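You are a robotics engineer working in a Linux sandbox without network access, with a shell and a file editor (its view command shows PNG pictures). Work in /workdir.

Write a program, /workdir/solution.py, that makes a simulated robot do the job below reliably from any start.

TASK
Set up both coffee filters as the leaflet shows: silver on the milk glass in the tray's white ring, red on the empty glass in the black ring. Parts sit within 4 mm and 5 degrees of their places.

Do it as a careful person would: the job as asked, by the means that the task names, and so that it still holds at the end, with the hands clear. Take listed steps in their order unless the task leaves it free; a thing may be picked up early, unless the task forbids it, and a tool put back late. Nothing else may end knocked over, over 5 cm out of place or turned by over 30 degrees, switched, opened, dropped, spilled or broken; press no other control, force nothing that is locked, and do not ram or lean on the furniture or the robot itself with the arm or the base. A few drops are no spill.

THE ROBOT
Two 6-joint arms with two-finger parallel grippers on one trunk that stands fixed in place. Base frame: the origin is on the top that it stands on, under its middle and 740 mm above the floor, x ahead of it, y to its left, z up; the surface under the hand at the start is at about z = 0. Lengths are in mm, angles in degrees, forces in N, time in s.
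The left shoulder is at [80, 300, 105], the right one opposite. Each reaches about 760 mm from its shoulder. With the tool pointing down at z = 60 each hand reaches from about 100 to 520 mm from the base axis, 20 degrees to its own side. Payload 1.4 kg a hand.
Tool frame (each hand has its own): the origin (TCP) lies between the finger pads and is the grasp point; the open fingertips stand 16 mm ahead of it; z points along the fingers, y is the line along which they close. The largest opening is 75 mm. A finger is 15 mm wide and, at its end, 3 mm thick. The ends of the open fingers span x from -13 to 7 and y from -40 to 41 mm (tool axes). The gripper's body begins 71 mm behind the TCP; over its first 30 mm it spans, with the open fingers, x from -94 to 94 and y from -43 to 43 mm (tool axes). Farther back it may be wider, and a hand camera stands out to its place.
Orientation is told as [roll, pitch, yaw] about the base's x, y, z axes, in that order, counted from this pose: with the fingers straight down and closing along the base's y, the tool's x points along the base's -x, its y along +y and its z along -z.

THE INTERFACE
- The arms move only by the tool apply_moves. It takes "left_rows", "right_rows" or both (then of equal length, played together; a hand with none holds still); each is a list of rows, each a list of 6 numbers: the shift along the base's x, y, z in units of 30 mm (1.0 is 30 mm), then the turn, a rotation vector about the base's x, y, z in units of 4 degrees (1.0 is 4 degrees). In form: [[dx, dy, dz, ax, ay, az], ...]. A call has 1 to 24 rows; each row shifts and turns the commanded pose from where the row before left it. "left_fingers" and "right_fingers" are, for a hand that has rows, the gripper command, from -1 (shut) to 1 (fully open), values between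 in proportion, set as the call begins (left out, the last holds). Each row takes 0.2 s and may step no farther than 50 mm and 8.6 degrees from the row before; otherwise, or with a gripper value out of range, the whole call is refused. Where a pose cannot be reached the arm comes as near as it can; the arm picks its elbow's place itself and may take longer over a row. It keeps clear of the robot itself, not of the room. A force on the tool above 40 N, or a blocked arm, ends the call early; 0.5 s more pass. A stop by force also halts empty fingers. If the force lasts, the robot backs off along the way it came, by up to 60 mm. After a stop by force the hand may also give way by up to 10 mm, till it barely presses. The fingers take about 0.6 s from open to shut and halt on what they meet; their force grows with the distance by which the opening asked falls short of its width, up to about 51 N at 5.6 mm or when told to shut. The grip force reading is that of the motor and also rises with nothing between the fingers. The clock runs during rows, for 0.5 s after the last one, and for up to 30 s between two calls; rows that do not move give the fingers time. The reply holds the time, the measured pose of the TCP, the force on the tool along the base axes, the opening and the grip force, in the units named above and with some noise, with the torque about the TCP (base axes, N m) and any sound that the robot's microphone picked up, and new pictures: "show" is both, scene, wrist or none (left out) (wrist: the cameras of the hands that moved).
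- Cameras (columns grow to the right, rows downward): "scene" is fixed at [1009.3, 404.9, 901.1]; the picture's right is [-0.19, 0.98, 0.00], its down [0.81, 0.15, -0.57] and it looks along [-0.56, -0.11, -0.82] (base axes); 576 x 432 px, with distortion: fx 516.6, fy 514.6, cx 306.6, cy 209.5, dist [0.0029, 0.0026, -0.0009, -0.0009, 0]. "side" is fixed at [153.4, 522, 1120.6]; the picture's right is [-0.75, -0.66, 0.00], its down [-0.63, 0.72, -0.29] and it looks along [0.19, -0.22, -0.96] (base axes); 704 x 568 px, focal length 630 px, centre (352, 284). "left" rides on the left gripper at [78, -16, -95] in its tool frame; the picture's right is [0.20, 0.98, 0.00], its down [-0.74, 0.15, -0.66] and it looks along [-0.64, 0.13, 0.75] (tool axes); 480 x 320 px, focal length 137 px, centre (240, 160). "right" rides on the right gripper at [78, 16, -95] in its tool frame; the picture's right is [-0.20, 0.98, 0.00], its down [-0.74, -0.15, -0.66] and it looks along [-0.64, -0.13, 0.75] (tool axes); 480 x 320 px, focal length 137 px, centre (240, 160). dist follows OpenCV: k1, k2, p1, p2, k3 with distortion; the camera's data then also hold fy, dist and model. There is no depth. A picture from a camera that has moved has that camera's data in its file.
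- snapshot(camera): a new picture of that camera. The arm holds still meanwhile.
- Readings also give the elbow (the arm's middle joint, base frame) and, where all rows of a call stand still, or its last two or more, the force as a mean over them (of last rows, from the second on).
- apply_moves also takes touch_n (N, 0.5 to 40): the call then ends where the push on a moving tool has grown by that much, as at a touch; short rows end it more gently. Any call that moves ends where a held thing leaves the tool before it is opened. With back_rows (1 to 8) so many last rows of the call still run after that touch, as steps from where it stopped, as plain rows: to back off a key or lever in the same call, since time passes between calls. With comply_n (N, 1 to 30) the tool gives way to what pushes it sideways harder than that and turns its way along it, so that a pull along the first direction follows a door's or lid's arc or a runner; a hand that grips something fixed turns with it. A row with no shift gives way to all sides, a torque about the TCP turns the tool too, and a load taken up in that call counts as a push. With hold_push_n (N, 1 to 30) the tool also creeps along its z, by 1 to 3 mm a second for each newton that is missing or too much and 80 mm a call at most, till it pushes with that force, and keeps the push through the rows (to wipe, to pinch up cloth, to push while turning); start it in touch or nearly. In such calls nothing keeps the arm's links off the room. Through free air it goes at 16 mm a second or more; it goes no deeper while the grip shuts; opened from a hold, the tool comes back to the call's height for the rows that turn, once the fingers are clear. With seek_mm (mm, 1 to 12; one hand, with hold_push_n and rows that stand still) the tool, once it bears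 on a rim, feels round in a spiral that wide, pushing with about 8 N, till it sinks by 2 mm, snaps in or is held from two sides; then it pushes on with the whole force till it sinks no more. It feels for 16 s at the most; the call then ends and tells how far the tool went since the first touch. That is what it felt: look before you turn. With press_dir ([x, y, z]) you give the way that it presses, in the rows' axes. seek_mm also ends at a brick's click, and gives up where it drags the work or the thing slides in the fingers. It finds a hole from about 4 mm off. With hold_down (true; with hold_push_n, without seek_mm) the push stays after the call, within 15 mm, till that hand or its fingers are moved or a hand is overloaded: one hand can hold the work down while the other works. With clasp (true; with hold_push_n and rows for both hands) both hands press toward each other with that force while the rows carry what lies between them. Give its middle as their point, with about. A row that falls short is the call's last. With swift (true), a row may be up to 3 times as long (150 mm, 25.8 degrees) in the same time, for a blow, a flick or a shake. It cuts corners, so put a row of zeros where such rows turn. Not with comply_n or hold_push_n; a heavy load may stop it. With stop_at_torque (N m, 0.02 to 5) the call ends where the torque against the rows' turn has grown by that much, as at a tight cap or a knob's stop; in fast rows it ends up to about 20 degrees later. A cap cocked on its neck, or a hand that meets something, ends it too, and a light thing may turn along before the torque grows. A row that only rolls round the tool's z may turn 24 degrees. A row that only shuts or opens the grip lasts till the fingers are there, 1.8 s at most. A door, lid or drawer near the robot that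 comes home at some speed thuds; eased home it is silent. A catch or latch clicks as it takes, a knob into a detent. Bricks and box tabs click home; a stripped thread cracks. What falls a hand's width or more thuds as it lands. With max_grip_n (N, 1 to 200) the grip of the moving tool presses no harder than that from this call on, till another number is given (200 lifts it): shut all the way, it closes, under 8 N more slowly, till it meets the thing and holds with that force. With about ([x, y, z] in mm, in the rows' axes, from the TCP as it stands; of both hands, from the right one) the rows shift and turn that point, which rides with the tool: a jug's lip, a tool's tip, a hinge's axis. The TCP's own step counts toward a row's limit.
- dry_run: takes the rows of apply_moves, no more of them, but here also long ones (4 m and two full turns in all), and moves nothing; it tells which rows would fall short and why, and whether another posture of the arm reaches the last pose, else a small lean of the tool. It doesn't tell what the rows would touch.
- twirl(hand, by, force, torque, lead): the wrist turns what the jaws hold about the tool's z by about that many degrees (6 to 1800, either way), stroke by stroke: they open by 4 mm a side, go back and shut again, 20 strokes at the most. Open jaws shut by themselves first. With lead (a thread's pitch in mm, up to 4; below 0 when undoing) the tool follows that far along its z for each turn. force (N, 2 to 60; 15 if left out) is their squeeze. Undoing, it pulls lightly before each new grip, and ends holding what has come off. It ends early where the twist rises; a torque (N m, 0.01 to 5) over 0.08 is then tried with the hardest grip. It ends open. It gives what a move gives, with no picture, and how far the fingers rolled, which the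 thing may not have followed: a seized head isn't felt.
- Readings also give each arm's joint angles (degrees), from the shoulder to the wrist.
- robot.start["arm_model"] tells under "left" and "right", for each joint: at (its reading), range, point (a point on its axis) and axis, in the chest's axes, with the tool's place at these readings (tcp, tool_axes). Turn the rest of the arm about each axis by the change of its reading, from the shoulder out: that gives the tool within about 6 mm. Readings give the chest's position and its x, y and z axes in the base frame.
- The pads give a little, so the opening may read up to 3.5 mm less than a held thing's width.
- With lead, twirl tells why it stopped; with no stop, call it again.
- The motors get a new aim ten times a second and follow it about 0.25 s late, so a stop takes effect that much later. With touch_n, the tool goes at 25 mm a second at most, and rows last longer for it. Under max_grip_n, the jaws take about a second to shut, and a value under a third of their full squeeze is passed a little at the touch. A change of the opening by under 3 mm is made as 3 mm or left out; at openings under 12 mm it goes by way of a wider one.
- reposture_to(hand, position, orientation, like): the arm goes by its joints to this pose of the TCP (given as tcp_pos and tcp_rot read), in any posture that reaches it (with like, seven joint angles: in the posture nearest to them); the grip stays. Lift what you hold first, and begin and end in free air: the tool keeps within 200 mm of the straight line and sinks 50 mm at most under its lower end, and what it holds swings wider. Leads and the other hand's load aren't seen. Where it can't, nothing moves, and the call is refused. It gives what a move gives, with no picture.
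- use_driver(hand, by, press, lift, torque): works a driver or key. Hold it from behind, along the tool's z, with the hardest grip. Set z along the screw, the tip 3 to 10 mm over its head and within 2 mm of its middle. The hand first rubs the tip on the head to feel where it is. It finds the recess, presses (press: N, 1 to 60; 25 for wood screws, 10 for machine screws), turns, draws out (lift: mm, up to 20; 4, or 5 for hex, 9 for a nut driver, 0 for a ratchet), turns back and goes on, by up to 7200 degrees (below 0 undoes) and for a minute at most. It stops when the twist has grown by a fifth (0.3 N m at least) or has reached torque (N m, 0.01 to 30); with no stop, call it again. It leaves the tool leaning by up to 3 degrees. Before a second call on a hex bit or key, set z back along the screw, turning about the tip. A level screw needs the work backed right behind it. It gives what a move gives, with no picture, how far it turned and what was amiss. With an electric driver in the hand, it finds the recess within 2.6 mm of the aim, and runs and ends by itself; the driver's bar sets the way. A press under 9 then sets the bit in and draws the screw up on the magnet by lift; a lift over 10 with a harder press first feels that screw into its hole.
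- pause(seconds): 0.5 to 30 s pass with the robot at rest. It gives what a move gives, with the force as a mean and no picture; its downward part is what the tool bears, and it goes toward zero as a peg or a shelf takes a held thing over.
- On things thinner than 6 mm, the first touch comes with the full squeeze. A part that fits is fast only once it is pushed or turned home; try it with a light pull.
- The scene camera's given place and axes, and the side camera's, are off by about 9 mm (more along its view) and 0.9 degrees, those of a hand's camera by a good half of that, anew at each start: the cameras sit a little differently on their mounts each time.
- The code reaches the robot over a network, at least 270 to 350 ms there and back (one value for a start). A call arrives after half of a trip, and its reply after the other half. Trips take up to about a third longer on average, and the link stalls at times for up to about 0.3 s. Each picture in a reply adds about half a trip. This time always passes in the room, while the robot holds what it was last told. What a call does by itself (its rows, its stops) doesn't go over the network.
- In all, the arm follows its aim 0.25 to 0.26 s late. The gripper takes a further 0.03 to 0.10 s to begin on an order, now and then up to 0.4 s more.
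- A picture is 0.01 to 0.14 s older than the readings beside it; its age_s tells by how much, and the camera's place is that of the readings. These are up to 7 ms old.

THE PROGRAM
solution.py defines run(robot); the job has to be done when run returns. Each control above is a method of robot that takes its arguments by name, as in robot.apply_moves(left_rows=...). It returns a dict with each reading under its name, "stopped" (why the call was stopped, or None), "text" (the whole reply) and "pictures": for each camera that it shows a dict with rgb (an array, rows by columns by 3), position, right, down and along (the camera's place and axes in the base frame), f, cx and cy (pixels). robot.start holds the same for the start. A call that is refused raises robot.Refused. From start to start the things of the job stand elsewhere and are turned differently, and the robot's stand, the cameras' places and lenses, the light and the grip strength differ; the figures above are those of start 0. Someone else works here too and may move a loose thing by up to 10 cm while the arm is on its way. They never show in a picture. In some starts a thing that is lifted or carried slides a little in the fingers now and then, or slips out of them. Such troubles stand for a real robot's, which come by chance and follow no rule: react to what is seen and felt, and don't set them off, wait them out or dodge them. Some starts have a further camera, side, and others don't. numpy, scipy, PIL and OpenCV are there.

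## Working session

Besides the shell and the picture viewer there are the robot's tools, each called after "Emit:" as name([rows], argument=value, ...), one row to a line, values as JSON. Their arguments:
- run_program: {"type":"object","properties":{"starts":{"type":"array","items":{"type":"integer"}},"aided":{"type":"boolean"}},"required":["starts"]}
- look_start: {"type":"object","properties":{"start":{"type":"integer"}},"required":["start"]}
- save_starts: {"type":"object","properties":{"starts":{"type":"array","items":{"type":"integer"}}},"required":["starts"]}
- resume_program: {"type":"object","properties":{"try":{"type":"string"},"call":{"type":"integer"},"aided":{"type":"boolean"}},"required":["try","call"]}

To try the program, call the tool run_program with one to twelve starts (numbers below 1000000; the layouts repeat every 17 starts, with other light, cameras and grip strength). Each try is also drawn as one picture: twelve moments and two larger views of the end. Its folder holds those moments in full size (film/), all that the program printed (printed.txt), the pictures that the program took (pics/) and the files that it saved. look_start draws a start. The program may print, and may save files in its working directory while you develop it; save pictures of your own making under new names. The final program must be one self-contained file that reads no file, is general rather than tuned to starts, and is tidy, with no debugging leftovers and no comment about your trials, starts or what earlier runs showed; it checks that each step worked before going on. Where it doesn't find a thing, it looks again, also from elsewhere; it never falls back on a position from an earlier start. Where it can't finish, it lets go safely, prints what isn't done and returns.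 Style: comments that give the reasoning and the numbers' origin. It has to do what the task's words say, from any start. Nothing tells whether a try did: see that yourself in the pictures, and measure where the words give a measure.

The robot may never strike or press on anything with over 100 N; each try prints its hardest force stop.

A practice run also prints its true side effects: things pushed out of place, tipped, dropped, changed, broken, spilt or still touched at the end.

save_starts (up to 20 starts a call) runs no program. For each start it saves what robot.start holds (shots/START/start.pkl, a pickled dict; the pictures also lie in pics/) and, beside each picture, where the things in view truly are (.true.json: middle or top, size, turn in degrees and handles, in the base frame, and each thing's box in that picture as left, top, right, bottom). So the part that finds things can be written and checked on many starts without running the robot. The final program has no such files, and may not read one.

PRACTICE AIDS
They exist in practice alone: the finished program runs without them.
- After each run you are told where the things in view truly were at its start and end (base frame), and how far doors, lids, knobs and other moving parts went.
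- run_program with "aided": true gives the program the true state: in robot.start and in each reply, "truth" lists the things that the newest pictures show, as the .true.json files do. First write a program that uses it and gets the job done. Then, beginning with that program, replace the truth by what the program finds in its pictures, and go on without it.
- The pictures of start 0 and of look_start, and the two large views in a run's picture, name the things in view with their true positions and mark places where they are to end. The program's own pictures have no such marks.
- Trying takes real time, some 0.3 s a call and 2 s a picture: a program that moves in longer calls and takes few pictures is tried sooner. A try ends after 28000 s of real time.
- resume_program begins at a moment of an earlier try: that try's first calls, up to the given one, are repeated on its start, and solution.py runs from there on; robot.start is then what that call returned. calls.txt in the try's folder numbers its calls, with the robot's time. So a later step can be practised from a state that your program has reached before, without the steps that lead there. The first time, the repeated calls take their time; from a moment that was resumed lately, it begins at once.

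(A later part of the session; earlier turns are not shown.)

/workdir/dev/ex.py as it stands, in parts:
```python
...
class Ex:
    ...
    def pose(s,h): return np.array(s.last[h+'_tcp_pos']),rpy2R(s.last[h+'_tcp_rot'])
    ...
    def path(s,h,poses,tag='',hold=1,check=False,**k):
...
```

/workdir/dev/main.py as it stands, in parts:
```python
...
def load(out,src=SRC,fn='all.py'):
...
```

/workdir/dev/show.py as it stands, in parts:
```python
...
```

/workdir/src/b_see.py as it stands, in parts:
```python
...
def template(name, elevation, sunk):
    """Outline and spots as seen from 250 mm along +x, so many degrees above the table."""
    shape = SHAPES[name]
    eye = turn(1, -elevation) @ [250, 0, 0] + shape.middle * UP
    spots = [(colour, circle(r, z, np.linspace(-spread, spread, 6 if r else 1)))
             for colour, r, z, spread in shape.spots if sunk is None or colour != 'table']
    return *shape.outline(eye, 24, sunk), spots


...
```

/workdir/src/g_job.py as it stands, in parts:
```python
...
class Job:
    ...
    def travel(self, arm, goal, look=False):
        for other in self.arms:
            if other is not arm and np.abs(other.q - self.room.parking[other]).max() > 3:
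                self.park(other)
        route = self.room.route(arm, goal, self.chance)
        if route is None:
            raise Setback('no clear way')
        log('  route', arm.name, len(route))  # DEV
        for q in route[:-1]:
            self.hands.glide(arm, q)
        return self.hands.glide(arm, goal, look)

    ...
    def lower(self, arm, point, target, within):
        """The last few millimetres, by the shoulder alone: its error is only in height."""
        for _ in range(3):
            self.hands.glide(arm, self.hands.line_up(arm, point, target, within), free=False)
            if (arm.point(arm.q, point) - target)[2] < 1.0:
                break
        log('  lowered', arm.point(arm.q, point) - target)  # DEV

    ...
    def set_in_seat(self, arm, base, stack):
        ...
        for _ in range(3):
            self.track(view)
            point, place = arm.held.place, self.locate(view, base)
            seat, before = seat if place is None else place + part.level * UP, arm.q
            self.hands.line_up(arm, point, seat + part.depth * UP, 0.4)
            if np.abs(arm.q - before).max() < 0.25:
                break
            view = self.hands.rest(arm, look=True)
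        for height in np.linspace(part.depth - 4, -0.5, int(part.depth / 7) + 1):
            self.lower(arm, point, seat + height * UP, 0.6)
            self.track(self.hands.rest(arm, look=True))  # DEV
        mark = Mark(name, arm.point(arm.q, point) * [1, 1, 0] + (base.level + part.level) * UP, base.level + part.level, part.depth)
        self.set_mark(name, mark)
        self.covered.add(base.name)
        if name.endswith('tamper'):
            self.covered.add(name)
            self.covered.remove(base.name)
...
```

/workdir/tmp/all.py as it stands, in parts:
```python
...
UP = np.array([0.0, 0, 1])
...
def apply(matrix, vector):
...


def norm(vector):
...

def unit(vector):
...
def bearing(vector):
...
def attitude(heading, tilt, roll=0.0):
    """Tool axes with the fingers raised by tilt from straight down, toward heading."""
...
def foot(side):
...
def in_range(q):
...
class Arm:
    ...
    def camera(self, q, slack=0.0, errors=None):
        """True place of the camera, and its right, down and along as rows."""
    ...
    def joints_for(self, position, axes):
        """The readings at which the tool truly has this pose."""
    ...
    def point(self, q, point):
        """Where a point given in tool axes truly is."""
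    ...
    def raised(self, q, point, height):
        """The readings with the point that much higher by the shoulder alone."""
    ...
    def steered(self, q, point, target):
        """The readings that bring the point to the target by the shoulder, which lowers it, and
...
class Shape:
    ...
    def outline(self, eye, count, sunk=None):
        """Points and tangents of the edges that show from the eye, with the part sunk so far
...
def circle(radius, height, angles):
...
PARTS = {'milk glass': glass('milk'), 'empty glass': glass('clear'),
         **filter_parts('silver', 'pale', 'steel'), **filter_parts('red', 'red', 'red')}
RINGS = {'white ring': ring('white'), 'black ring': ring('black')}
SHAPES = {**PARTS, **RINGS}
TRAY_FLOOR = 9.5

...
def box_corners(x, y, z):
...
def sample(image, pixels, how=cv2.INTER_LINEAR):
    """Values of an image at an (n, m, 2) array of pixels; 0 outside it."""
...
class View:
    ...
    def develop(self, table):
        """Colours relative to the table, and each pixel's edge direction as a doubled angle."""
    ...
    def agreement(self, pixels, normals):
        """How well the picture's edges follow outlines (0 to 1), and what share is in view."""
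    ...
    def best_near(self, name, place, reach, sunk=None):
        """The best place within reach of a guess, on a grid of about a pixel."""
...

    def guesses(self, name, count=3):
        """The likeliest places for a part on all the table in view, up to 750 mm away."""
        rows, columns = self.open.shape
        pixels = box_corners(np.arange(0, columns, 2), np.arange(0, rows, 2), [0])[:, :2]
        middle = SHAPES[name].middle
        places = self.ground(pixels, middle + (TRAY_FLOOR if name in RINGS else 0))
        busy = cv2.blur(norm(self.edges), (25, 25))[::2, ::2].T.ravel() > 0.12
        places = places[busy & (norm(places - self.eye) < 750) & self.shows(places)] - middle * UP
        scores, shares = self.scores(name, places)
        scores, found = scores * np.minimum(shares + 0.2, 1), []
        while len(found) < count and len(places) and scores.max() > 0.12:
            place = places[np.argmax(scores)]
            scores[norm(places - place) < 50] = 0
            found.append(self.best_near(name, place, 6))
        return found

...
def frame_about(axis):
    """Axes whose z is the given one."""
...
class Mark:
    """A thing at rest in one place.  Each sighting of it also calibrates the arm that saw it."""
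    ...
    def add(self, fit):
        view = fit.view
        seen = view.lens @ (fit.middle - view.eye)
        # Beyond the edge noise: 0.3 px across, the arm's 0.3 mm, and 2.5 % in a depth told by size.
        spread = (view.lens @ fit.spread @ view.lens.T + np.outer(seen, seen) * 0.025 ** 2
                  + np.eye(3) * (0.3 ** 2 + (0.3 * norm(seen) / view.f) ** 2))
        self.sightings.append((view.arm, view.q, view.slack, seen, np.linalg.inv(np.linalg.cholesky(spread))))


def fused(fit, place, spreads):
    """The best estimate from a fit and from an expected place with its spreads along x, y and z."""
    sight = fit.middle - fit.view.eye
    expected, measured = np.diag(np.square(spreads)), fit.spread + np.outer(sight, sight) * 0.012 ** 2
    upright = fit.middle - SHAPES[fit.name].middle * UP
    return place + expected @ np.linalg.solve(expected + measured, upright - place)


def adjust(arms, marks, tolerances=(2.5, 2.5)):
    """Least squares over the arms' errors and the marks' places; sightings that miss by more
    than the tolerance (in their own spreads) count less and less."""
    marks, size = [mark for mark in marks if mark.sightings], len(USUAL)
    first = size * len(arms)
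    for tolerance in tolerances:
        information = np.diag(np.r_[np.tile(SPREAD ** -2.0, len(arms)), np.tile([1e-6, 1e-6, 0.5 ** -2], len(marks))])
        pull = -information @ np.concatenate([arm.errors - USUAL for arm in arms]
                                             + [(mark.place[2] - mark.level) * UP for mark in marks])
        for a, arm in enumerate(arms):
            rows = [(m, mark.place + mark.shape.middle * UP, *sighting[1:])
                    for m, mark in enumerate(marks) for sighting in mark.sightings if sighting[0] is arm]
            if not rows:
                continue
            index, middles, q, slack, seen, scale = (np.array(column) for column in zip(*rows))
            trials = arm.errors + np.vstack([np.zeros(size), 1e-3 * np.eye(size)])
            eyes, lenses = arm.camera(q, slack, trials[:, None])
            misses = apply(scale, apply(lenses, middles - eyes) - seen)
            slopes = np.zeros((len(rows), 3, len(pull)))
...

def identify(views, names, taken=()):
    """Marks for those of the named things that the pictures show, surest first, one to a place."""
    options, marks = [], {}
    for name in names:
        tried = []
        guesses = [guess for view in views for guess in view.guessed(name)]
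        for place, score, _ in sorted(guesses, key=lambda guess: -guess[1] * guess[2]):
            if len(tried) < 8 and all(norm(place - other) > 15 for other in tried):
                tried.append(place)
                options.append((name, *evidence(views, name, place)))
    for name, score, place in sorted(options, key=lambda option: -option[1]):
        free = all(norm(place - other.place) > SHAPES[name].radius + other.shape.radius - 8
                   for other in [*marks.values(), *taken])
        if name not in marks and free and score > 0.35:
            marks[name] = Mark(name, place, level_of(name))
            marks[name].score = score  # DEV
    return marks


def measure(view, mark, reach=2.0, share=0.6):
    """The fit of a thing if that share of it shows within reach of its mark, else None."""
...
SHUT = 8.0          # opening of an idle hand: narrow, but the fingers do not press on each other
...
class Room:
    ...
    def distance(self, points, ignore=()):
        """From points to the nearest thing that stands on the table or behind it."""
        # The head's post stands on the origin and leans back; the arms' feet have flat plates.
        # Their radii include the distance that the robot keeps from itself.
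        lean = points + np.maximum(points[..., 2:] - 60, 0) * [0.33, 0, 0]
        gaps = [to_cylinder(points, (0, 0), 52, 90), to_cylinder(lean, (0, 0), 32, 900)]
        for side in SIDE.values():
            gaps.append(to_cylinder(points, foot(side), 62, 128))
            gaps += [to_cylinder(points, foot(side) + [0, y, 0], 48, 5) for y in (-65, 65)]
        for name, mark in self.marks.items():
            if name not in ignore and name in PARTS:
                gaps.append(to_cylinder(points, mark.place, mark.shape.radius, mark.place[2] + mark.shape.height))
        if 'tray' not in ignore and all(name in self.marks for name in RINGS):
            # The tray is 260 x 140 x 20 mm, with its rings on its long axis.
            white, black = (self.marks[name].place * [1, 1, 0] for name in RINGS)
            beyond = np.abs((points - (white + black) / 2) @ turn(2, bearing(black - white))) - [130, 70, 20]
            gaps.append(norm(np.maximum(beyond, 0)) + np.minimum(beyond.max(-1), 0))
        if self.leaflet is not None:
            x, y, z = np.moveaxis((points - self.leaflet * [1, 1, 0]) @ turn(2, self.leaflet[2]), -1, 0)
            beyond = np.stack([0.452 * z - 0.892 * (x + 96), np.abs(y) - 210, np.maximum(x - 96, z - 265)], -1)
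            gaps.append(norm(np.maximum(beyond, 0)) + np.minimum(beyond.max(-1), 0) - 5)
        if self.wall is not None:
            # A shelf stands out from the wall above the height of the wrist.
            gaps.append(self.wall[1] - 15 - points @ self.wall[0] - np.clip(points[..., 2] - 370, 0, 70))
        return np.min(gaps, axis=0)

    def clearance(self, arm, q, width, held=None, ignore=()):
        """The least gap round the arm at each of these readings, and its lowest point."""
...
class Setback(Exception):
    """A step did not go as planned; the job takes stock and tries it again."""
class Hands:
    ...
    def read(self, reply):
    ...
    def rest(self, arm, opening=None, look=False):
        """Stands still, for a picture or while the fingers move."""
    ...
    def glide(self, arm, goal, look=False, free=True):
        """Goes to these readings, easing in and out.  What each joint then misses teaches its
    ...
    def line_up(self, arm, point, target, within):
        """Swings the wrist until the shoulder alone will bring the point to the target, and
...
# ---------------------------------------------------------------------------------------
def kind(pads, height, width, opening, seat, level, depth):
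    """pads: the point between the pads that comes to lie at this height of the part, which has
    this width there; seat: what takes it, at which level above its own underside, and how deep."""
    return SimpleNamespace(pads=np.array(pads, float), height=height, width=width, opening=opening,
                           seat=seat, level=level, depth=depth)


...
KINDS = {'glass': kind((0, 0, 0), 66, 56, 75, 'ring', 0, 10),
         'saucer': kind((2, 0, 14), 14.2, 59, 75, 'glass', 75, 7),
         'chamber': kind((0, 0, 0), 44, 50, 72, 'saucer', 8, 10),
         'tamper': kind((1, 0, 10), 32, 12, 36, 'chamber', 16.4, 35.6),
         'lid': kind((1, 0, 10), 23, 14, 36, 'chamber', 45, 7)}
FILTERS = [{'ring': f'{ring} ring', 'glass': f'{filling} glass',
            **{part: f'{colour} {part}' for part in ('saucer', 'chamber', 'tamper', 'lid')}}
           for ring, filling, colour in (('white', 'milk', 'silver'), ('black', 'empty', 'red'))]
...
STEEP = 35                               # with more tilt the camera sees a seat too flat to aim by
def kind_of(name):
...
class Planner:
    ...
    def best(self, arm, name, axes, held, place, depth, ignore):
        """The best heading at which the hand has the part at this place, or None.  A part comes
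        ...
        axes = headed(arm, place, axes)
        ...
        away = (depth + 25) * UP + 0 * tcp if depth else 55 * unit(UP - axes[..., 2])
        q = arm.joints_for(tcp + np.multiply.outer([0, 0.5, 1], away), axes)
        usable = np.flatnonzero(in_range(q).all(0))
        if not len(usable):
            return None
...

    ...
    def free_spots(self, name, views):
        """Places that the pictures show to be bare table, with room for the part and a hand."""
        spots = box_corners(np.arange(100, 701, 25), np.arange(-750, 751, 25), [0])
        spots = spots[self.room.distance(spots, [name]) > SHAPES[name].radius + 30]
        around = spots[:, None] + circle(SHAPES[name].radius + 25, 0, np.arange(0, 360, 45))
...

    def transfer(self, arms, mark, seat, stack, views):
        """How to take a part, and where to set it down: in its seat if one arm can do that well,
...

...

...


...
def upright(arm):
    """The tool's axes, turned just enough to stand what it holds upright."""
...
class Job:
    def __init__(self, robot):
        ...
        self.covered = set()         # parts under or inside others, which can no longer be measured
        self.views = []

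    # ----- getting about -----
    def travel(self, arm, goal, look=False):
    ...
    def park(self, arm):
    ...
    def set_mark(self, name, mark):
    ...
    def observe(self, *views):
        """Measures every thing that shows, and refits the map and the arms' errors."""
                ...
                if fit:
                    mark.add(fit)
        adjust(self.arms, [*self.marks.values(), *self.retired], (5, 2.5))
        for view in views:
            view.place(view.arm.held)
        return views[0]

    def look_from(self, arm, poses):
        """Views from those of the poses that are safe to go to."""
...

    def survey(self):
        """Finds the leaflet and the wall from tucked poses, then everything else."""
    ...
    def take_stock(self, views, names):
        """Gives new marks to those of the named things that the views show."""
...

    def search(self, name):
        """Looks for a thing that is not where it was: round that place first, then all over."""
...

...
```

```bash
cd /workdir && python3 - <<'EOF'
p='/workdir/src/b_see.py';s=open(p).read()
s=s.replace("for colour, r, z, spread in shape.spots if sunk is None or colour != 'table']","for colour, r, z, spread in (shape.spots if sunk is None else [])]")
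s=s.replace('''    """Outline and spots as seen from 250 mm along +x, so many degrees above the table."""''','''    """Outline and spots as seen from 250 mm along +x, so many degrees above the table.  Colours
    are needed only to tell the parts apart while they stand on the table (sunk is None)."""''')
open(p,'w').write(s)
p='/workdir/src/g_job.py';s=open(p).read()
s=s.replace("        log('  route', arm.name, len(route))  # DEV\n","        log('   route', arm.name, len(route))  # DEV\n")
s=s.replace('''        for _ in range(3):
            self.hands.glide(arm, self.hands.line_up(arm, point, target, within), free=False)
            if (arm.point(arm.q, point) - target)[2] < 1.0:''','''        for _ in range(2):
            self.hands.glide(arm, self.hands.line_up(arm, point, target, within), free=False)
            if (arm.point(arm.q, point) - target)[2] < 1.2:''')
s=s.replace("np.linspace(part.depth - 4, -0.5, int(part.depth / 7) + 1)","np.linspace(-0.5, part.depth - 4, int(part.depth / 7.5) + 1)[::-1]")
open(p,'w').write(s)
EOF
cat > dev/o.sh <<'EOF'
#!/bin/bash
# dev/o.sh RUN [from-pattern [to-pattern]] : log without motion lines
f=$(ls -d /workdir/runs/$1*|head -1)/out.txt
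if [ -n "$2" ]; then sed -n "/$2/,/${3:-zzzz}/p" $f; else cat $f; fi | grep -v "^   [a-z]" | sed -E 's/array//g; s/([0-9]\.[0-9][0-9])[0-9]+/\1/g' | tr -s ' ' | cut -c1-200
EOF
chmod +x dev/o.sh
```

```text
(no output)
```

Emit:
run_program(starts=[6], aided=true)

```text
start 6: the program ran to its end; ended at 679 s after 219 calls; force stops 0; side effects: none; picture: runs/010_start6/film.png
truly, at the start (base frame, mm): coffee tray middle [256.0, -10.0, 10.0], turned -94.0 degrees; milk glass middle [509.0, -235.0, 41.0], turned -12.0 degrees; silver filter saucer middle [108.0, 94.0, 9.0], turned -14.0 degrees; silver filter chamber middle [226.0, 392.0, 26.0], turned -111.0 degrees; silver filter tamper middle [165.0, -189.0, 19.0], turned -88.0 degrees; silver filter lid middle [398.0, 145.0, 16.0], turned -116.0 degrees; empty glass middle [269.0, 232.0, 41.0], turned 74.0 degrees; red filter saucer middle [231.0, -376.0, 9.0], turned 93.0 degrees; red filter chamber middle [401.0, -160.0, 26.0], turned 116.0 degrees; red filter tamper middle [319.0, 361.0, 19.0], turned 150.0 degrees; red filter lid middle [478.0, -499.0, 16.0], turned -132.0 degrees; leaflet middle [610.0, 101.0, 133.0], turned -94.0 degrees
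truly, at the end (base frame, mm): coffee tray middle [256.0, -10.0, 10.0], turned -94.0 degrees; milk glass middle [260.0, 53.0, 50.0], turned 44.0 degrees; silver filter saucer middle [259.0, 53.0, 93.0], turned -46.0 degrees; silver filter chamber middle [258.0, 54.0, 119.0], turned 162.0 degrees; silver filter tamper middle [165.0, -189.0, 19.0], turned -88.0 degrees; silver filter lid middle [398.0, 145.0, 16.0], turned -116.0 degrees; empty glass middle [252.0, -72.0, 50.0], turned 30.0 degrees; red filter saucer middle [251.0, -73.0, 93.0], turned 174.0 degrees; red filter chamber middle [346.0, -194.0, 26.0], turned 119.0 degrees; red filter tamper middle [319.0, 361.0, 19.0], turned 150.0 degrees; red filter lid middle [478.0, -499.0, 16.0], turned -132.0 degrees; leaflet middle [610.0, 101.0, 133.0], turned -94.0 degrees
      ~~~~~~~~^^^
  File "all.py", line 1328, in run
    job.mount(parts, step)
    ~~~~~~~~~^^^^^^^^^^^^^
  File "all.py", line 1316, in mount
    self.take(pick, mark)
    ~~~~~~~~~^^^^^^^^^^^^
  File "all.py", line 1217, in take
    return self.search(name)
           ~~~~~~~~~~~^^^^^^
  File "all.py", line 1179, in search
    raise Setback('search not written')
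sol.Setback: search not written
```

```bash
cd /workdir && dev/o.sh 010 "MOUNT silver saucer" "Traceback"; python3 dev/show.py 010
```

```text
MOUNT silver saucer 412.3 right tilt 10 0 gaps 21.86 55.1 spot None [ 81.46 29.08 88.19 53.93 84.03 -11.35] [58.22 30.81 66.86 73.71 85.79 -1.94]
 locate silver saucer [110.52 92.5 0.06] (([0.26, 0.32, 0.5 ]), 0.68, 1.0, ([0.35, 0.56, 0.15]))
 locate silver saucer [110.63 92.51 0.14] (([0.3 , 0.03, 0.43]), 0.74, 0.96, ([0.44, 0.37, 0.16]))
 lowered [ 0.43 -0. 0.88]
 shut 57.5
 held [ 0.1 -0.09 0.95] bias [ 0.03 0.04 -0.04] 0.77 0.77
 track silver saucer w 57.5 [-0. -0.15 -0.97] lean [ 0.04 0.66 -0.01] 0.74 0.76
 track silver saucer w 57.5 [-0.08 -0.04 -0.97] lean [ 0.26 0.33 -0.05] 0.72 0.76
 locate milk glass [263.05 50.05 9.2 ] (([-1.71, -1.09, -1.48]), 0.66, 0.47, ([-0.73, -0.28, -0.15]))
 track silver saucer w 57.5 [-0.06 0.01 -0.93] lean [ 0.2 0.22 -0.04] 0.67 0.76
 locate milk glass [263.05 50.05 9.2 ] None
 lowered [0.17 0.48 1.54]
 track silver saucer w 57.5 [ 0. -0.03 -0.84] lean [ 0.03 0.09 -0.01] 0.68 0.76
 locate silver saucer [262.15 49.69 84.49] (([ 0.15, 0.11, -0.32]), 0.62, 1.0, ([-0.02, 0.06, -0.01]))
 locate silver saucer [262.12 49.63 84.47] (([ 0.44, 0.1 , -0.59]), 0.70, 0.97, ([ 0.05, 0.05, -0.02]))
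 locate silver saucer [262.24 49.65 84.42] (([ 0.12, -0.11, 0.09]), 0.85, 0.98, ([ 0.1 , -0.04, -0.01]))
PLACED silver saucer [-0.8 -0.35 75.2 ] [-0.68 -0.03 74.93]
MOUNT red saucer 494.5 right tilt 10 0 gaps 21.85 40.37 spot None [-25.17 -12.09 137.38 47.07 89.04 9.01] [47.35 6.57 99.61 65.57 85.79 -2.35]
 locate red saucer [ 230.48 -379.01 0.05] (([ 0.68, -0.23, -0.69]), 0.87, 1.0, ([ 0.3 , 0.13, -0. ]))
 locate red saucer [ 230.37 -379.01 0.12] (([-0.23, 0.1 , 0.65]), 0.83, 0.96, ([ 0.09, -0.29, 0.15]))
 lowered [-0.39 1.03 -0.95]
 shut 57.2
 held [-1.04 -0.21 -0.7 ] bias [ 0.04 0.07 -0.17] 0.88 0.73
 track red saucer w 57.2 [ 0.02 -0.02 0.14] lean [-0.1 -0.6 0.02] 0.87 0.73
 track red saucer w 56.8 [-0.12 -0.16 -0.39] lean [ 0.41 -1.9 -0.06] 0.83 0.73
 locate empty glass [253.43 -74.51 9.38] (([-1.62, -1.13, -8.13]), 0.73, 0.52, ([-1.33, -1.15, -0.35]))
 track red saucer w 56.8 [-0.12 -0.19 -0.57] lean [ 0.44 -1.68 -0.07] 0.83 0.73
 locate empty glass [253.43 -74.51 9.38] None
 lowered [ 0.26 -0.23 0.53]
 track red saucer w 56.8 [-0.12 -0.2 -0.42] lean [ 0.22 -1.69 -0.03] 0.83 0.73
 locate red saucer [252.01 -75.35 84.48] (([ 0.35, 0.29, -0.73]), 0.80, 1.0, ([ 0.03, 0. , -0.04]))
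 locate red saucer [252.15 -75.07 84.36] (([ 1.24, 0.07, -1.61]), 0.79, 0.97, ([ 0.05, 0.19, -0.07]))
 locate red saucer [252.6 -75.21 84.1 ] (([ 0.45, 0.47, -1.23]), 0.86, 0.97, ([ 0.33, -0.46, -0.17]))
PLACED red saucer [-0.84 -0.65 74.69] [-0.59 -0.52 75.02]
MOUNT silver chamber 557.4 left tilt 10 0 gaps 29.72 58.12 spot None [-29.57 -14.93 134.45 50.87 92.89 12.01] [51.08 10.39 88.86 70.76 90.59 4.04]
 locate silver chamber [232.24 390.85 0.15] (([-0.58, -0.64, 0.82]), 0.82, 1.0, ([-0.04, -0.12, 0.02]))
 locate silver chamber [232.29 390.78 0.15] (([-0.03, -0.69, 0.73]), 0.82, 0.97, ([ 0.29, -0.1 , 0.12]))
 lowered [-0.31 0.2 -1.7 ]
 shut 50.3
 held [-0.87 0.25 -1.54] bias [ 0.63 0.01 -0.9 ] 0.83 0.66
 track silver chamber w 50.3 [-0.09 0.02 0.16] lean [-0.07 -0.06 0.01] 0.79 0.65
 track silver chamber w 50.2 [-0.05 0.87 1.87] lean [-0.51 -0.99 0.08] 0.29 0.65
 locate silver saucer [262.29 49.59 84.34] (([0.54, 0.58, 0.28]), 0.68, 0.55, ([0.5 , 0.52, 0.01]))
 track silver chamber w 50.2 [0.12 0.26 2.83] lean [-2.2 -1.01 0.35] 0.33 0.66
 locate silver saucer [262.29 49.59 84.34] (([0.72, 0.84, 0.41]), 0.75, 0.47, ([0.96, 0.7 , 0.07]))
 track silver chamber w 50.2 [-0.18 -0.4 2.27] lean [-0.25 0.28 0.04] 0.33 0.67
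 locate silver saucer [262.29 49.59 84.34] (([0.77, 0.43, 0.17]), 0.75, 0.52, ([0.69, 0.5 , 0.04]))
 lowered [ 0.86 -0.87 1.09]
 track silver chamber w 50.2 [0.79 0.7 2.38] lean [-0.16 -1.86 0.02] 0.35 0.67
 lowered [ 0.93 -0.89 5.08]
 track silver chamber w 50.2 [ 0.33 0.35 -2.47] lean [ 0.19 -1.13 -0.03] 0.36 0.65
 locate silver chamber [261.91 51.22 92.53] (([-0.86, 0.6 , 1.35]), 0.80, 1.0, ([-0.04, -0.03, 0.08]))
 locate silver chamber [261.69 51.23 92.64] (([0.04, 1.25, 1.09]), 0.79, 1.0, ([0.02, 0. , 0.06]))
 locate silver chamber [261.78 51.26 92.7 ] (([ 0.26, -0.54, 0.39]), 0.77, 1.0, ([ 0.41, -0.37, 0.14]))
PLACED silver chamber [-0.57 1.65 8.36] [-1.11 1.77 83.19]
MOUNT red chamber 656.0 right tilt 10 0 gaps 36.55 45.45 spot None [20.51 25.18 91.55 55.17 86.34 -1.47] [ 47.72 6.5 94.27 71.16 84.1 -11.85]
 no red chamber score 0.0 shown 1.0 dist 206.18
 locate red chamber [ 402.6 -164.64 0.15] None
Traceback (most recent call last):
0:lo-mgl 1:lo-mgl 2:sh-mgl 3:tr-mgl 4:tr-mgl 5:lo-wri 6:tr-mgl 7:lo-wri 8:tr-mgl 9:tr-mgl 10:lo-mgl 11:lo-mgl 12:lo-mgl 13:lo-egl 14:lo-egl 15:sh-egl 16:tr-egl 17:tr-egl 18:lo-bri 19:tr-egl 20:lo-bri 21:tr-egl 22:lo-bri 23:tr-egl 24:tr-egl 25:lo-egl 26:lo-egl 27:lo-egl 28:lo-ssa 29:lo-ssa 30:sh-ssa 31:tr-ssa 32:tr-ssa 33:lo-mgl 34:tr-ssa 35:lo-mgl 36:tr-ssa 37:lo-ssa 38:lo-ssa 39:lo-ssa 40:lo-rsa 41:lo-rsa 42:sh-rsa 43:tr-rsa 44:tr-rsa 45:lo-egl 46:tr-rsa 47:lo-egl 48:tr-rsa 49:lo-rsa 50:lo-rsa 51:lo-rsa 52:lo-sch 53:lo-sch 54:sh-sch 55:tr-sch 56:tr-sch 57:lo-ssa 58:tr-sch 59:lo-ssa 60:tr-sch 61:lo-ssa 62:tr-sch 63:tr-sch 64:lo-sch 65:lo-sch 66:lo-sch 67:lo-rch
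```

```bash
cd /workdir && python3 dev/show.py 010 33 45 47 54 56 59 63 66 51
```

```text
(no output)
```

View /workdir/tmp/m.png

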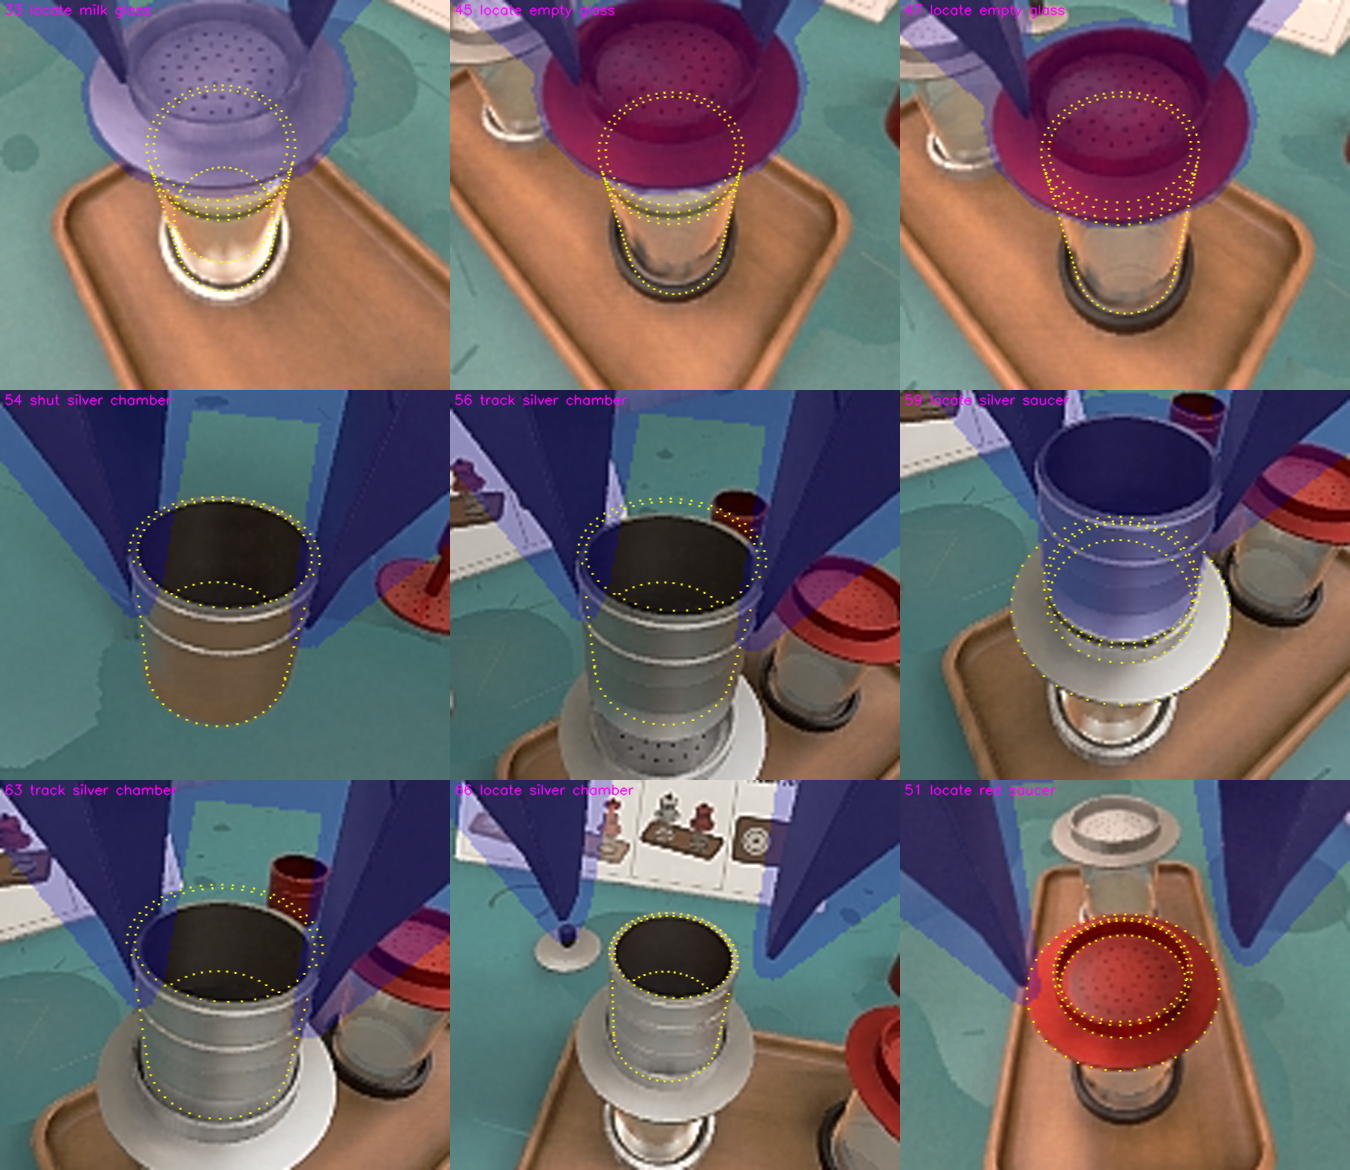

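```bash
cd /workdir && python3 - <<'EOF'
p='/workdir/src/b_see.py';s=open(p).read()
s=s.replace("TRAY_FLOOR = 9.5","TRAY_FLOOR = 9.0")
s=s.replace('''    def guesses(self, name, count=3):''','''    def best_pose(self, name, middle, axis, sunk, shifts, leans, pivot):
        """The fit of a part that may have shifted by any of the shifts and, about the pivot,
        turned by any of the leans (rotation vectors).  A smaller change is preferred a little."""
        shape, frame = SHAPES[name], frame_about(axis)
        points, tangents = shape.outline((self.eye - middle) @ frame + shape.middle * UP, 36, sunk)
        points, tangents = middle - pivot + (points - shape.middle * UP) @ frame.T, tangents @ frame.T
        turns, merits = Rotation.from_rotvec(leans, degrees=True).as_matrix(), []
        for turned in turns:
            pixels, normals = self.across(pivot + points @ turned.T + shifts[:, None], tangents @ turned.T)
            merits.append(self.agreement(pixels, normals)[0])
        merits = np.array(merits) - 0.004 * (norm(leans)[:, None] + norm(shifts))
        i, j = np.unravel_index(np.argmax(merits), merits.shape)
        middle, axis = pivot + turns[i] @ (middle - pivot) + shifts[j], turns[i] @ axis
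        return self.fit(name, middle - shape.middle * axis, axis, sunk, lean=4, shift=4)

    def guesses(self, name, count=3):''')
open(p,'w').write(s)

p='/workdir/src/c_map.py';s=open(p).read()
old=s[s.index("def fused("):s.index("def adjust(")]
s=s.replace(old,'''    @property
    def middle(self):
        return self.place + self.shape.middle * UP


def fused(fits, middle, spreads):
    """The best estimate of a part's middle from close fits and from where it is expected, give or
    take these spreads along x, y and z.  Close up, size tells the depth to about 1.2 %."""
    information, pull = np.diag(np.power(spreads, -2.0)), np.zeros(3)
    for fit in fits:
        sight = fit.middle - fit.view.eye
        weight = np.linalg.inv(fit.spread + np.outer(sight, sight) * 0.012 ** 2 + 0.15 ** 2 * np.eye(3))
        information, pull = information + weight, pull + weight @ (fit.middle - middle)
    return middle + np.linalg.solve(information, pull)


''')
s=s.replace("cholesky(spread))))\n\n\n    @property","cholesky(spread))))\n\n    @property")
s=s.replace("(m, mark.place + mark.shape.middle * UP, *sighting[1:])","(m, mark.middle, *sighting[1:])")
s=s.replace('''        free = all(norm(place - other.place) > SHAPES[name].radius + other.shape.radius - 8
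                   for other in [*marks.values(), *taken])
        if name not in marks and free and score > 0.35:''','''        if name not in marks and score > 0.4 and has_room(name, place, [*marks.values(), *taken]):''')
s=s.replace('''def identify(''','''def has_room(name, place, marks):
    return all(norm((place - mark.place)[:2]) > SHAPES[name].radius + mark.shape.radius - 8 for mark in marks)


def identify(''')
open(p,'w').write(s)

p='/workdir/src/f_plan.py';s=open(p).read()
s=s.replace("'saucer', 8, 10)","'saucer', 8.7, 9.3)")
s=s.replace('''        q = arm.joints_for(tcp + np.multiply.outer([0, 0.5, 1], away), axes)
''','''        if depth and name.endswith('saucer'):        # it would hide the glass from straight above
            away = away + 26 * unit((axes[..., 2] - axes[..., 0]) * [1, 1, 0])
        q = arm.joints_for(tcp + np.multiply.outer([0, 0.5, 1], away), axes)
''')
old=s[s.index("    def transfer("):]
s=s.replace(old,'''    def pick(self, arms, mark, seat, stack):
        """The best way to take a part: if possible, one that goes on straight to its seat."""
        picks = [pick for arm in arms for pick in self.picks(arm, mark, stack if mark.level else [mark.name])]
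        if not picks:
            raise Setback(f'no arm can take the {mark.name}')
        for pick in picks:
            put = self.seat(pick.arm, pick.axes, pick.held, seat, stack)
            pick.cost += put.cost if put else 100
        return min(picks, key=lambda pick: pick.cost)

    def seat(self, arm, axes, held, place, stack):
        if -axes[2, 2] < np.cos(np.radians(STEEP + 3)):
            return None
        return self.best(arm, held.name, axes, held, place, kind_of(held.name).depth, stack)

    def stage(self, arm, axes, server, views):
        """Where to set down what the arm holds, so that the server can take it well: about
        330 mm ahead of its foot, with room all round."""
        spots = self.free_spots(arm.held.name, views)
        out = spots - foot(server.side)
        rank = (np.abs(norm(out) - 330) + 3 * np.maximum(np.abs(bearing(out) + 15 * server.side) - 45, 0)
                - 1.5 * np.minimum(self.room.distance(spots), 110))
        for spot in spots[np.argsort(rank)]:
            put = self.best(arm, arm.held.name, axes, arm.held, spot, 0, ())
            if put and self.room.distance(arm.camera(put.at)[0]) > 35:
                return put, spot
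        raise Setback(f'there is no room to set the {arm.held.name} down')

    def vantages(self, arm, points, count, view, chance):
        """Poses from which the camera sees most of the points, close and from different sides.
        The view tells which part of the picture the hand takes up."""
        centre, size = points.mean(0), 600
        tcp = centre + chance.uniform([-1, -1, 0], 1, (size, 3)) * [260, 260, 180] * chance.uniform(0.2, 1, (size, 1))
        tcp[:, 2] = np.maximum(tcp[:, 2] + 35, 120)
        heading = bearing(tcp - foot(arm.side)) + chance.uniform(-75, 75, size)
        q = arm.joints_for(tcp, attitude(heading, chance.uniform(0, 50, size)))
        q = q[in_range(q)]
        q = q[self.room.clearance(arm, q, arm.width)[0] > 20] if len(q) else q
        if not len(q):
            return []
        eyes, lenses = arm.camera(q)
        rays = points - eyes[:, None]
        seen = rays @ np.swapaxes(lenses, 1, 2)
        shown = sample(view.open, seen[..., :2] / np.maximum(seen[..., 2:], 1) * view.f + view.centre)
        steep = np.clip(-unit(rays)[..., 2], 0, 0.7)
        merits, poses = shown.mean(1) * (shown * steep / np.maximum(norm(rays), 140)).mean(1), []
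        while len(poses) < count and merits.max() > 0:
            poses.append(q[np.argmax(merits)])
            sides = unit((centre - eyes) * [1, 1, 0])
            merits = merits * np.minimum(1 - sides @ sides[np.argmax(merits)], 0.6)
        return poses
''')
s=s.replace("spots = spots[self.room.distance(spots, [name]) >","spots = spots[self.room.distance(spots) >")
open(p,'w').write(s)

p='/workdir/src/g_job.py';s=open(p).read()
old=s[s.index("    def search(self, name):"):]
s=s.replace(old,'''    def look_at(self, arm, points, count):
        """Views of these points from different sides."""
        view = self.hands.rest(arm, look=True).develop(arm.table)
        return [view] + self.look_from(arm, self.planner.vantages(arm, points, count, view, self.chance))

    def search(self, name):
        """Looks for a thing that has no mark: round its last place first, then all over the table."""
        names = list(RINGS) if name in RINGS else [name]
        last = [mark.place * [1, 1, 0] for mark in self.retired if mark.name == name][-1:]
        for centre in last + list(self.chance.permutation(box_corners((200, 500), (-550, -200, 200, 550), [0]))):
            arm = min(self.arms, key=lambda arm: norm(centre - foot(arm.side)))
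            self.hands.rest(arm, SHUT)
            views = self.look_at(arm, centre + box_corners(*[np.arange(-100, 101, 50)] * 2, [20]), 3)
            self.observe(*views)
            found = self.take_stock(views, names)
            log('SEARCH', name, centre, len(views), {n: (m.place, m.score) for n, m in found.items()})  # DEV
            if name in found:
                return
        raise Setback(f'the {name} does not show anywhere')

    def lose(self, name):
        """Gives up a thing's mark, so that it is searched for."""
        if self.marks[name].sunk is None:
            self.set_mark(name, None)
        raise Setback(f'the {name} is not where it was')

    def locate(self, view, mark, reach=3.0):
        """Where a thing lies by this close view, in which the arm's errors cancel; None if not there."""
        fit = measure(view, mark, reach, 0.35)
        SHOTS.append(('locate', view, mark.name, fit.place if fit else mark.place, fit.axis if fit else UP, view.open.copy()))  # DEV
        if not fit:
            log('  locate', mark.name, mark.place, None)  # DEV
            return None
        # A thing that has been nudged shows it plainly across the line of sight.
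        spread = 0.7 + norm(np.cross(fit.middle - mark.middle, unit(mark.middle - view.eye))) / 2
        place = fused([fit], mark.middle, (spread, spread, 0.4)) - mark.shape.middle * UP
        log('  locate', mark.name, mark.place, fit.middle - mark.middle, fit.quality, fit.share, '->', place - mark.place)  # DEV
        return place

    def track(self, view, sunk=0):
        """Follows the held part, which may slide down or swivel between the pads.  Returns by how
        many mm it has changed its pose."""
        arm, held = view.arm, view.arm.held
        part, height = kind_of(held.name), SHAPES[held.name].middle
        if arm.width < 3:
            raise Setback(f'the {held.name} has slipped out')
        view.place().develop(arm.table)
        axis, bias, pads = view.axes @ held.axis, view.axes @ held.bias, view.tcp + view.axes @ part.pads
        middle, closing = view.tcp + view.axes @ held.place + height * axis, view.axes[:, 1]
        shifts = box_corners((-3, 0, 3), (-1, 0, 1), np.arange(-18, 9)) @ np.array([np.cross(closing, UP), closing, UP])
        fit = view.best_pose(held.name, middle + bias, axis, sunk, shifts, np.outer(np.arange(-24, 25, 3), closing), pads)
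        SHOTS.append(('track', view, held.name, fit.place, fit.axis, view.open.copy()))  # DEV
        swivel, before = Rotation.align_vectors([fit.axis], [axis])[0], middle
        if fit.quality > 0.4 and swivel.magnitude() > np.radians(1.5):
            axis, middle = fit.axis, pads + swivel.apply(middle - pads)
        slide = norm(np.cross(fit.middle - bias - middle, unit(middle - view.eye)))
        if fit.quality > 0.4 and slide > 0.6:
            middle = fused([fit], middle + bias, np.array([0.25, 0.25, 2]) * slide) - bias
        change = norm(middle - before) + 25 * norm(axis - view.axes @ held.axis)
        log('  track', held.name, 'w', arm.width, (fit.middle - bias - before) @ view.lens.T, 'lean', swivel.as_rotvec(degrees=True) @ view.axes, fit.quality, fit.share, '->', middle - before if change > 0.01 else 0)  # DEV
        held.place, held.axis = (middle - height * axis - view.tcp) @ view.axes, axis @ view.axes
        view.place(held)
        return change

    # ----- taking and setting down -----

    def lower(self, arm, point, target, within):
        """The last few millimetres, by the shoulder alone: its error is only in height.  Returns
        how far above the target the point has stayed."""
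        for _ in range(2):
            self.hands.glide(arm, self.hands.line_up(arm, point, target, within), free=False)
            short = (arm.point(arm.q, point) - target)[2]
            if short < 1.2:
                break
        log('  lowered', arm.point(arm.q, point) - target)  # DEV
        return short

    def rise(self, arm, height):
        self.hands.glide(arm, arm.raised(arm.q, np.zeros(3), height), free=False)

    def take(self, pick, mark):
        arm, name, part = pick.arm, mark.name, kind_of(mark.name)
        self.travel(arm, pick.hover)
        known = dict(self.marks)
        view = self.observe(self.hands.rest(arm, part.opening, True))
        if self.marks != known:
            return                                   # something has been moved: plan anew
        place = self.locate(view, mark, 8)
        if place is None:
            self.lose(name)
        self.attempt = arm, pick.at
        q = arm.joints_for(place - pick.axes @ pick.held.place, pick.axes)
        view = self.hands.glide(arm, arm.raised(q if in_range(q) else pick.at, part.pads, 7), True)
        place = self.locate(self.observe(view), mark)
        if place is None or self.marks.get(name) is not mark:
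            raise Setback(f'the {name} does not show between the fingers')
        self.lower(arm, part.pads, place + part.height * UP, 1.0)
        view = self.hands.rest(arm, 0, True).develop(arm.table)
        log('  shut', arm.width)  # DEV
        if not part.width - 5 < arm.width < part.width + 4:
            self.hands.rest(arm, min(part.opening, arm.width + 24))
            raise Setback(f'the fingers missed the {name}')
        # The part has not been lifted yet, so its height is known: that tells how it lies in the hand.
        fit = view.fit(name, view.best_near(name, place, 4, 0)[0], sunk=0)
        middle = fused([fit], place + mark.shape.middle * UP, (1.0, 1.0, 0.3))
        SHOTS.append(('shut', view, name, fit.place, fit.axis, view.open.copy()))  # DEV
        arm.held = SimpleNamespace(name=name, place=(middle - mark.shape.middle * UP - view.tcp) @ view.axes,
                                   axis=UP @ view.axes, bias=(fit.middle - middle) @ view.axes, axes=pick.axes)
        log('  held', arm.held.place - pick.held.place, 'bias', arm.held.bias, fit.quality, fit.share)  # DEV
        self.set_mark(name, None)
        self.rise(arm, 12 + (mark.sunk or 0))
        self.track(self.hands.glide(arm, pick.hover, True))

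    def let_go(self, arm, hover):
        """Opens just enough, and rises straight out from round the part."""
        part = kind_of(arm.held.name)
        arm.held = None
        self.hands.rest(arm, min(part.opening, part.width + 12))
        self.rise(arm, 15)
        self.hands.glide(arm, hover)

    def set_on_table(self, arm, server):
        name = arm.held.name
        put, spot = self.planner.stage(arm, upright(arm), server, self.views)
        log('STAGE', name, spot, put.gap, put.at)  # DEV
        self.track(self.travel(arm, put.hover, True))
        q = arm.joints_for(spot - put.axes @ arm.held.place, put.axes)
        self.track(self.hands.glide(arm, arm.raised(q if in_range(q) else put.at, arm.held.place, 10), True))
        self.lower(arm, arm.held.place, arm.point(arm.q, arm.held.place) * [1, 1, 0] - 0.5 * UP, 5)
        self.set_mark(name, Mark(name, arm.point(arm.q, arm.held.place) * [1, 1, 0], 0))
        self.let_go(arm, put.hover)
        self.observe(*self.look_at(arm, self.marks[name].middle + circle(35, 0, np.arange(0, 360, 45)), 2))

    def set_in_seat(self, arm, put, base, ring):
        name, part = arm.held.name, kind_of(arm.held.name)
        # Aim a little toward the ring's axis, so that the errors do not add up along the stack.
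        inward = (ring.place - base.place) * [1, 1, 0]
        offset = part.level * UP + unit(inward) * min(norm(inward), part.play)
        view = self.travel(arm, put.hover, True)
        if self.track(view) > 2:
            return                                   # it lies differently in the hand now: plan anew
        place = self.locate(self.observe(view), base, 8)
        if place is None:
            self.lose(base.name)
        self.attempt, seat, point = (arm, put.at), place + offset, arm.held.place
        q = arm.joints_for(seat - put.axes @ point, put.axes)
        q = arm.steered(q if in_range(q) else put.at, point, seat + part.depth * UP)
        view = self.hands.glide(arm, arm.raised(q, point, 13), True)
        for _ in range(4):
            if self.track(view) > 6:
                raise Setback(f'the {name} has shifted in the hand')
            place = None if name.endswith('saucer') else self.locate(view, base)
            seat, before = seat if place is None else place + offset, arm.q
            self.hands.line_up(arm, arm.held.place, seat + part.depth * UP, 0.4)
            if np.abs(arm.q - before).max() < 0.25:
                break
            view = self.hands.rest(arm, look=True)
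        for height in np.linspace(-0.5, part.depth - 4, int(part.depth / 7.5) + 1)[::-1]:
            short = self.lower(arm, arm.held.place, seat + height * UP, 0.6)
            sunk = part.depth - height
            if short > 3.5 or sunk < 12 and self.track(self.hands.rest(arm, look=True), sunk) > 3:
                raise Setback(f'the {name} has met the rim of the {base.name}')
        level = base.level + part.level
        self.set_mark(name, Mark(name, arm.point(arm.q, arm.held.place) * [1, 1, 0] + level * UP, level, min(part.depth, 20)))
        self.covered |= {base.name, name}
        self.let_go(arm, put.hover)

    def inspect(self, arm, mark, base, ring):
        """Whether a part sits in its seat, by views from several sides."""
        views = self.look_at(arm, mark.middle + circle(mark.shape.radius + 8, 0, np.arange(0, 360, 45)), 2)
        self.observe(*views)
        leans, fits = box_corners(*[np.arange(-12, 13, 4)] * 2, [0]), []
        for view in views:
            across = unit(np.cross(mark.middle - view.eye, UP))
            shifts = box_corners(np.arange(-6, 7), [0], np.arange(-6, 14)) @ np.array([across, across, UP])
            fit = view.best_pose(mark.name, mark.middle, UP, mark.sunk, shifts, leans, mark.middle)
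            SHOTS.append(('inspect', view, mark.name, fit.place, fit.axis, view.open.copy()))  # DEV
            log('  inspect', fit.middle - mark.middle, np.degrees(fit.axis[:2]), fit.quality, fit.share)  # DEV
            if fit.quality > 0.45 and fit.share > 0.5:
                fits.append(fit)
        place = fused(fits, mark.middle, (5, 5, 3)) - mark.shape.middle * UP
        lean = np.degrees(norm(np.mean([fit.axis[:2] for fit in fits], axis=0))) if fits else 90
        log('PLACED', mark.name, 'base', place - base.place, 'ring', place - ring.place, 'high', place[2] - mark.level, 'lean', lean, len(fits))  # DEV
        top = base if mark.name.endswith('tamper') else mark
        top = Mark(top.name, top.place, top.level, top.sunk)
        self.set_mark(top.name, top)
        self.covered.remove(top.name)
        self.observe(*views)
        return True

    def mount(self, parts, step):
        """Brings one part into its seat.  Each pass does the one thing that the state calls for."""
        name, part = parts[step], KINDS[step]
        for _ in range(16):
            self.attempt = None
            holder = next((arm for arm in self.arms if arm.held), None)
            mark, base, ring = (self.marks.get(key) for key in (name, parts[part.seat], parts['ring']))
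            stack = ['tray'] + [other.name for other in map(self.marks.get, parts.values()) if other and other.level]
            try:
                if holder:
                    put = base and self.planner.seat(holder, upright(holder), holder.held, base.place + part.level * UP, stack)
                    if put:
                        self.set_in_seat(holder, put, base, ring)
                        if not holder.held and self.inspect(holder, self.marks[name], base, ring):
                            return True
                    else:
                        self.set_on_table(holder, min(self.arms, key=lambda arm: norm((base or holder).place - foot(arm.side))) if base else holder)
                elif not base or not mark:
                    self.search(name if base else parts[part.seat])
                else:
                    pick = self.planner.pick(self.arms, mark, base.place + part.level * UP, stack)
                    log('MOUNT', name, self.hands.time, pick.arm.name, 'tilt', pick.tilt, pick.roll, 'gap', pick.gap, pick.cost, pick.at)  # DEV
                    self.take(pick, mark)
            except Setback as setback:
                print(f'{name}: {setback}')
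                log('SETBACK', name, self.hands.time, setback)  # DEV
                self.recover()
        return False

    def recover(self):
        """Draws the hand back out of whatever it was doing."""
        if self.attempt:
            self.planner.failures.append(self.attempt)
            self.rise(self.attempt[0], 40)
        for arm in self.arms:
            if arm.held and arm.width < 3:
                self.retired.append(Mark(arm.held.name, arm.point(arm.q, arm.held.place), 0))
                arm.held = None


def run(robot):
    job = Job(robot)
    JOBS.append(job)  # DEV
    job.survey()
    for step in KINDS:
        for parts in FILTERS:
            if not job.mount(parts, step):
                print('not done:', parts[step])
                return
    for arm in job.arms:
        job.park(arm)
''')
s=s.replace('''                if fit:
                    mark.add(fit)
        adjust(''','''                if fit:
                    mark.add(fit)
                elif mark.sunk is None and name in PARTS and norm(mark.place - view.eye) < 380:
                    self.follow(view, mark)
        adjust(''')
s=s.replace("            for name, mark in self.marks.items():\n                fit = None","            for name, mark in list(self.marks.items()):\n                fit = None")
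s=s.replace('''    def look_from(''','''    def follow(self, view, mark):
        """A part that does not show at its mark may have been moved and show plainly nearby."""
        others = [other for other in self.marks.values() if other is not mark]
        for place, score, share in view.guesses(mark.name, 1):
            if score > 0.68 and share > 0.75 and 8 < norm(place - mark.place) < 140 and has_room(mark.name, place, others):
                log('MOVED', mark.name, mark.place, place, score, share)  # DEV
                self.set_mark(mark.name, Mark(mark.name, place, 0))
                self.marks[mark.name].add(view.fit(mark.name, place))

    def look_from(''')
s=s.replace("        self.views = []\n","        self.views, self.attempt = [], None\n")
open(p,'w').write(s)

p='/workdir/src/f_plan.py';s=open(p).read()
s=s.replace("seat, level, depth):","seat, level, depth, play=0.0):").replace("level=level, depth=depth)","level=level, depth=depth, play=play)")
s=s.replace('''this width there; seat: what takes it, at which level above its own underside, and how deep."""''','''this width there; seat: what takes it, at which level above its own underside, how deep, and
    how far off its middle the part may well be aimed."""''')
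s=s.replace("'glass', 75, 7)","'glass', 75, 7, 0.4)").replace("8.7, 9.3)","8.7, 9.3, 1.0)")
open(p,'w').write(s)
EOF
python3 -c "
import sys;sys.path.insert(0,'dev');import main;main.load(sys.stdout,fn='tmp/all.py')"
```

```text
(no output)
```

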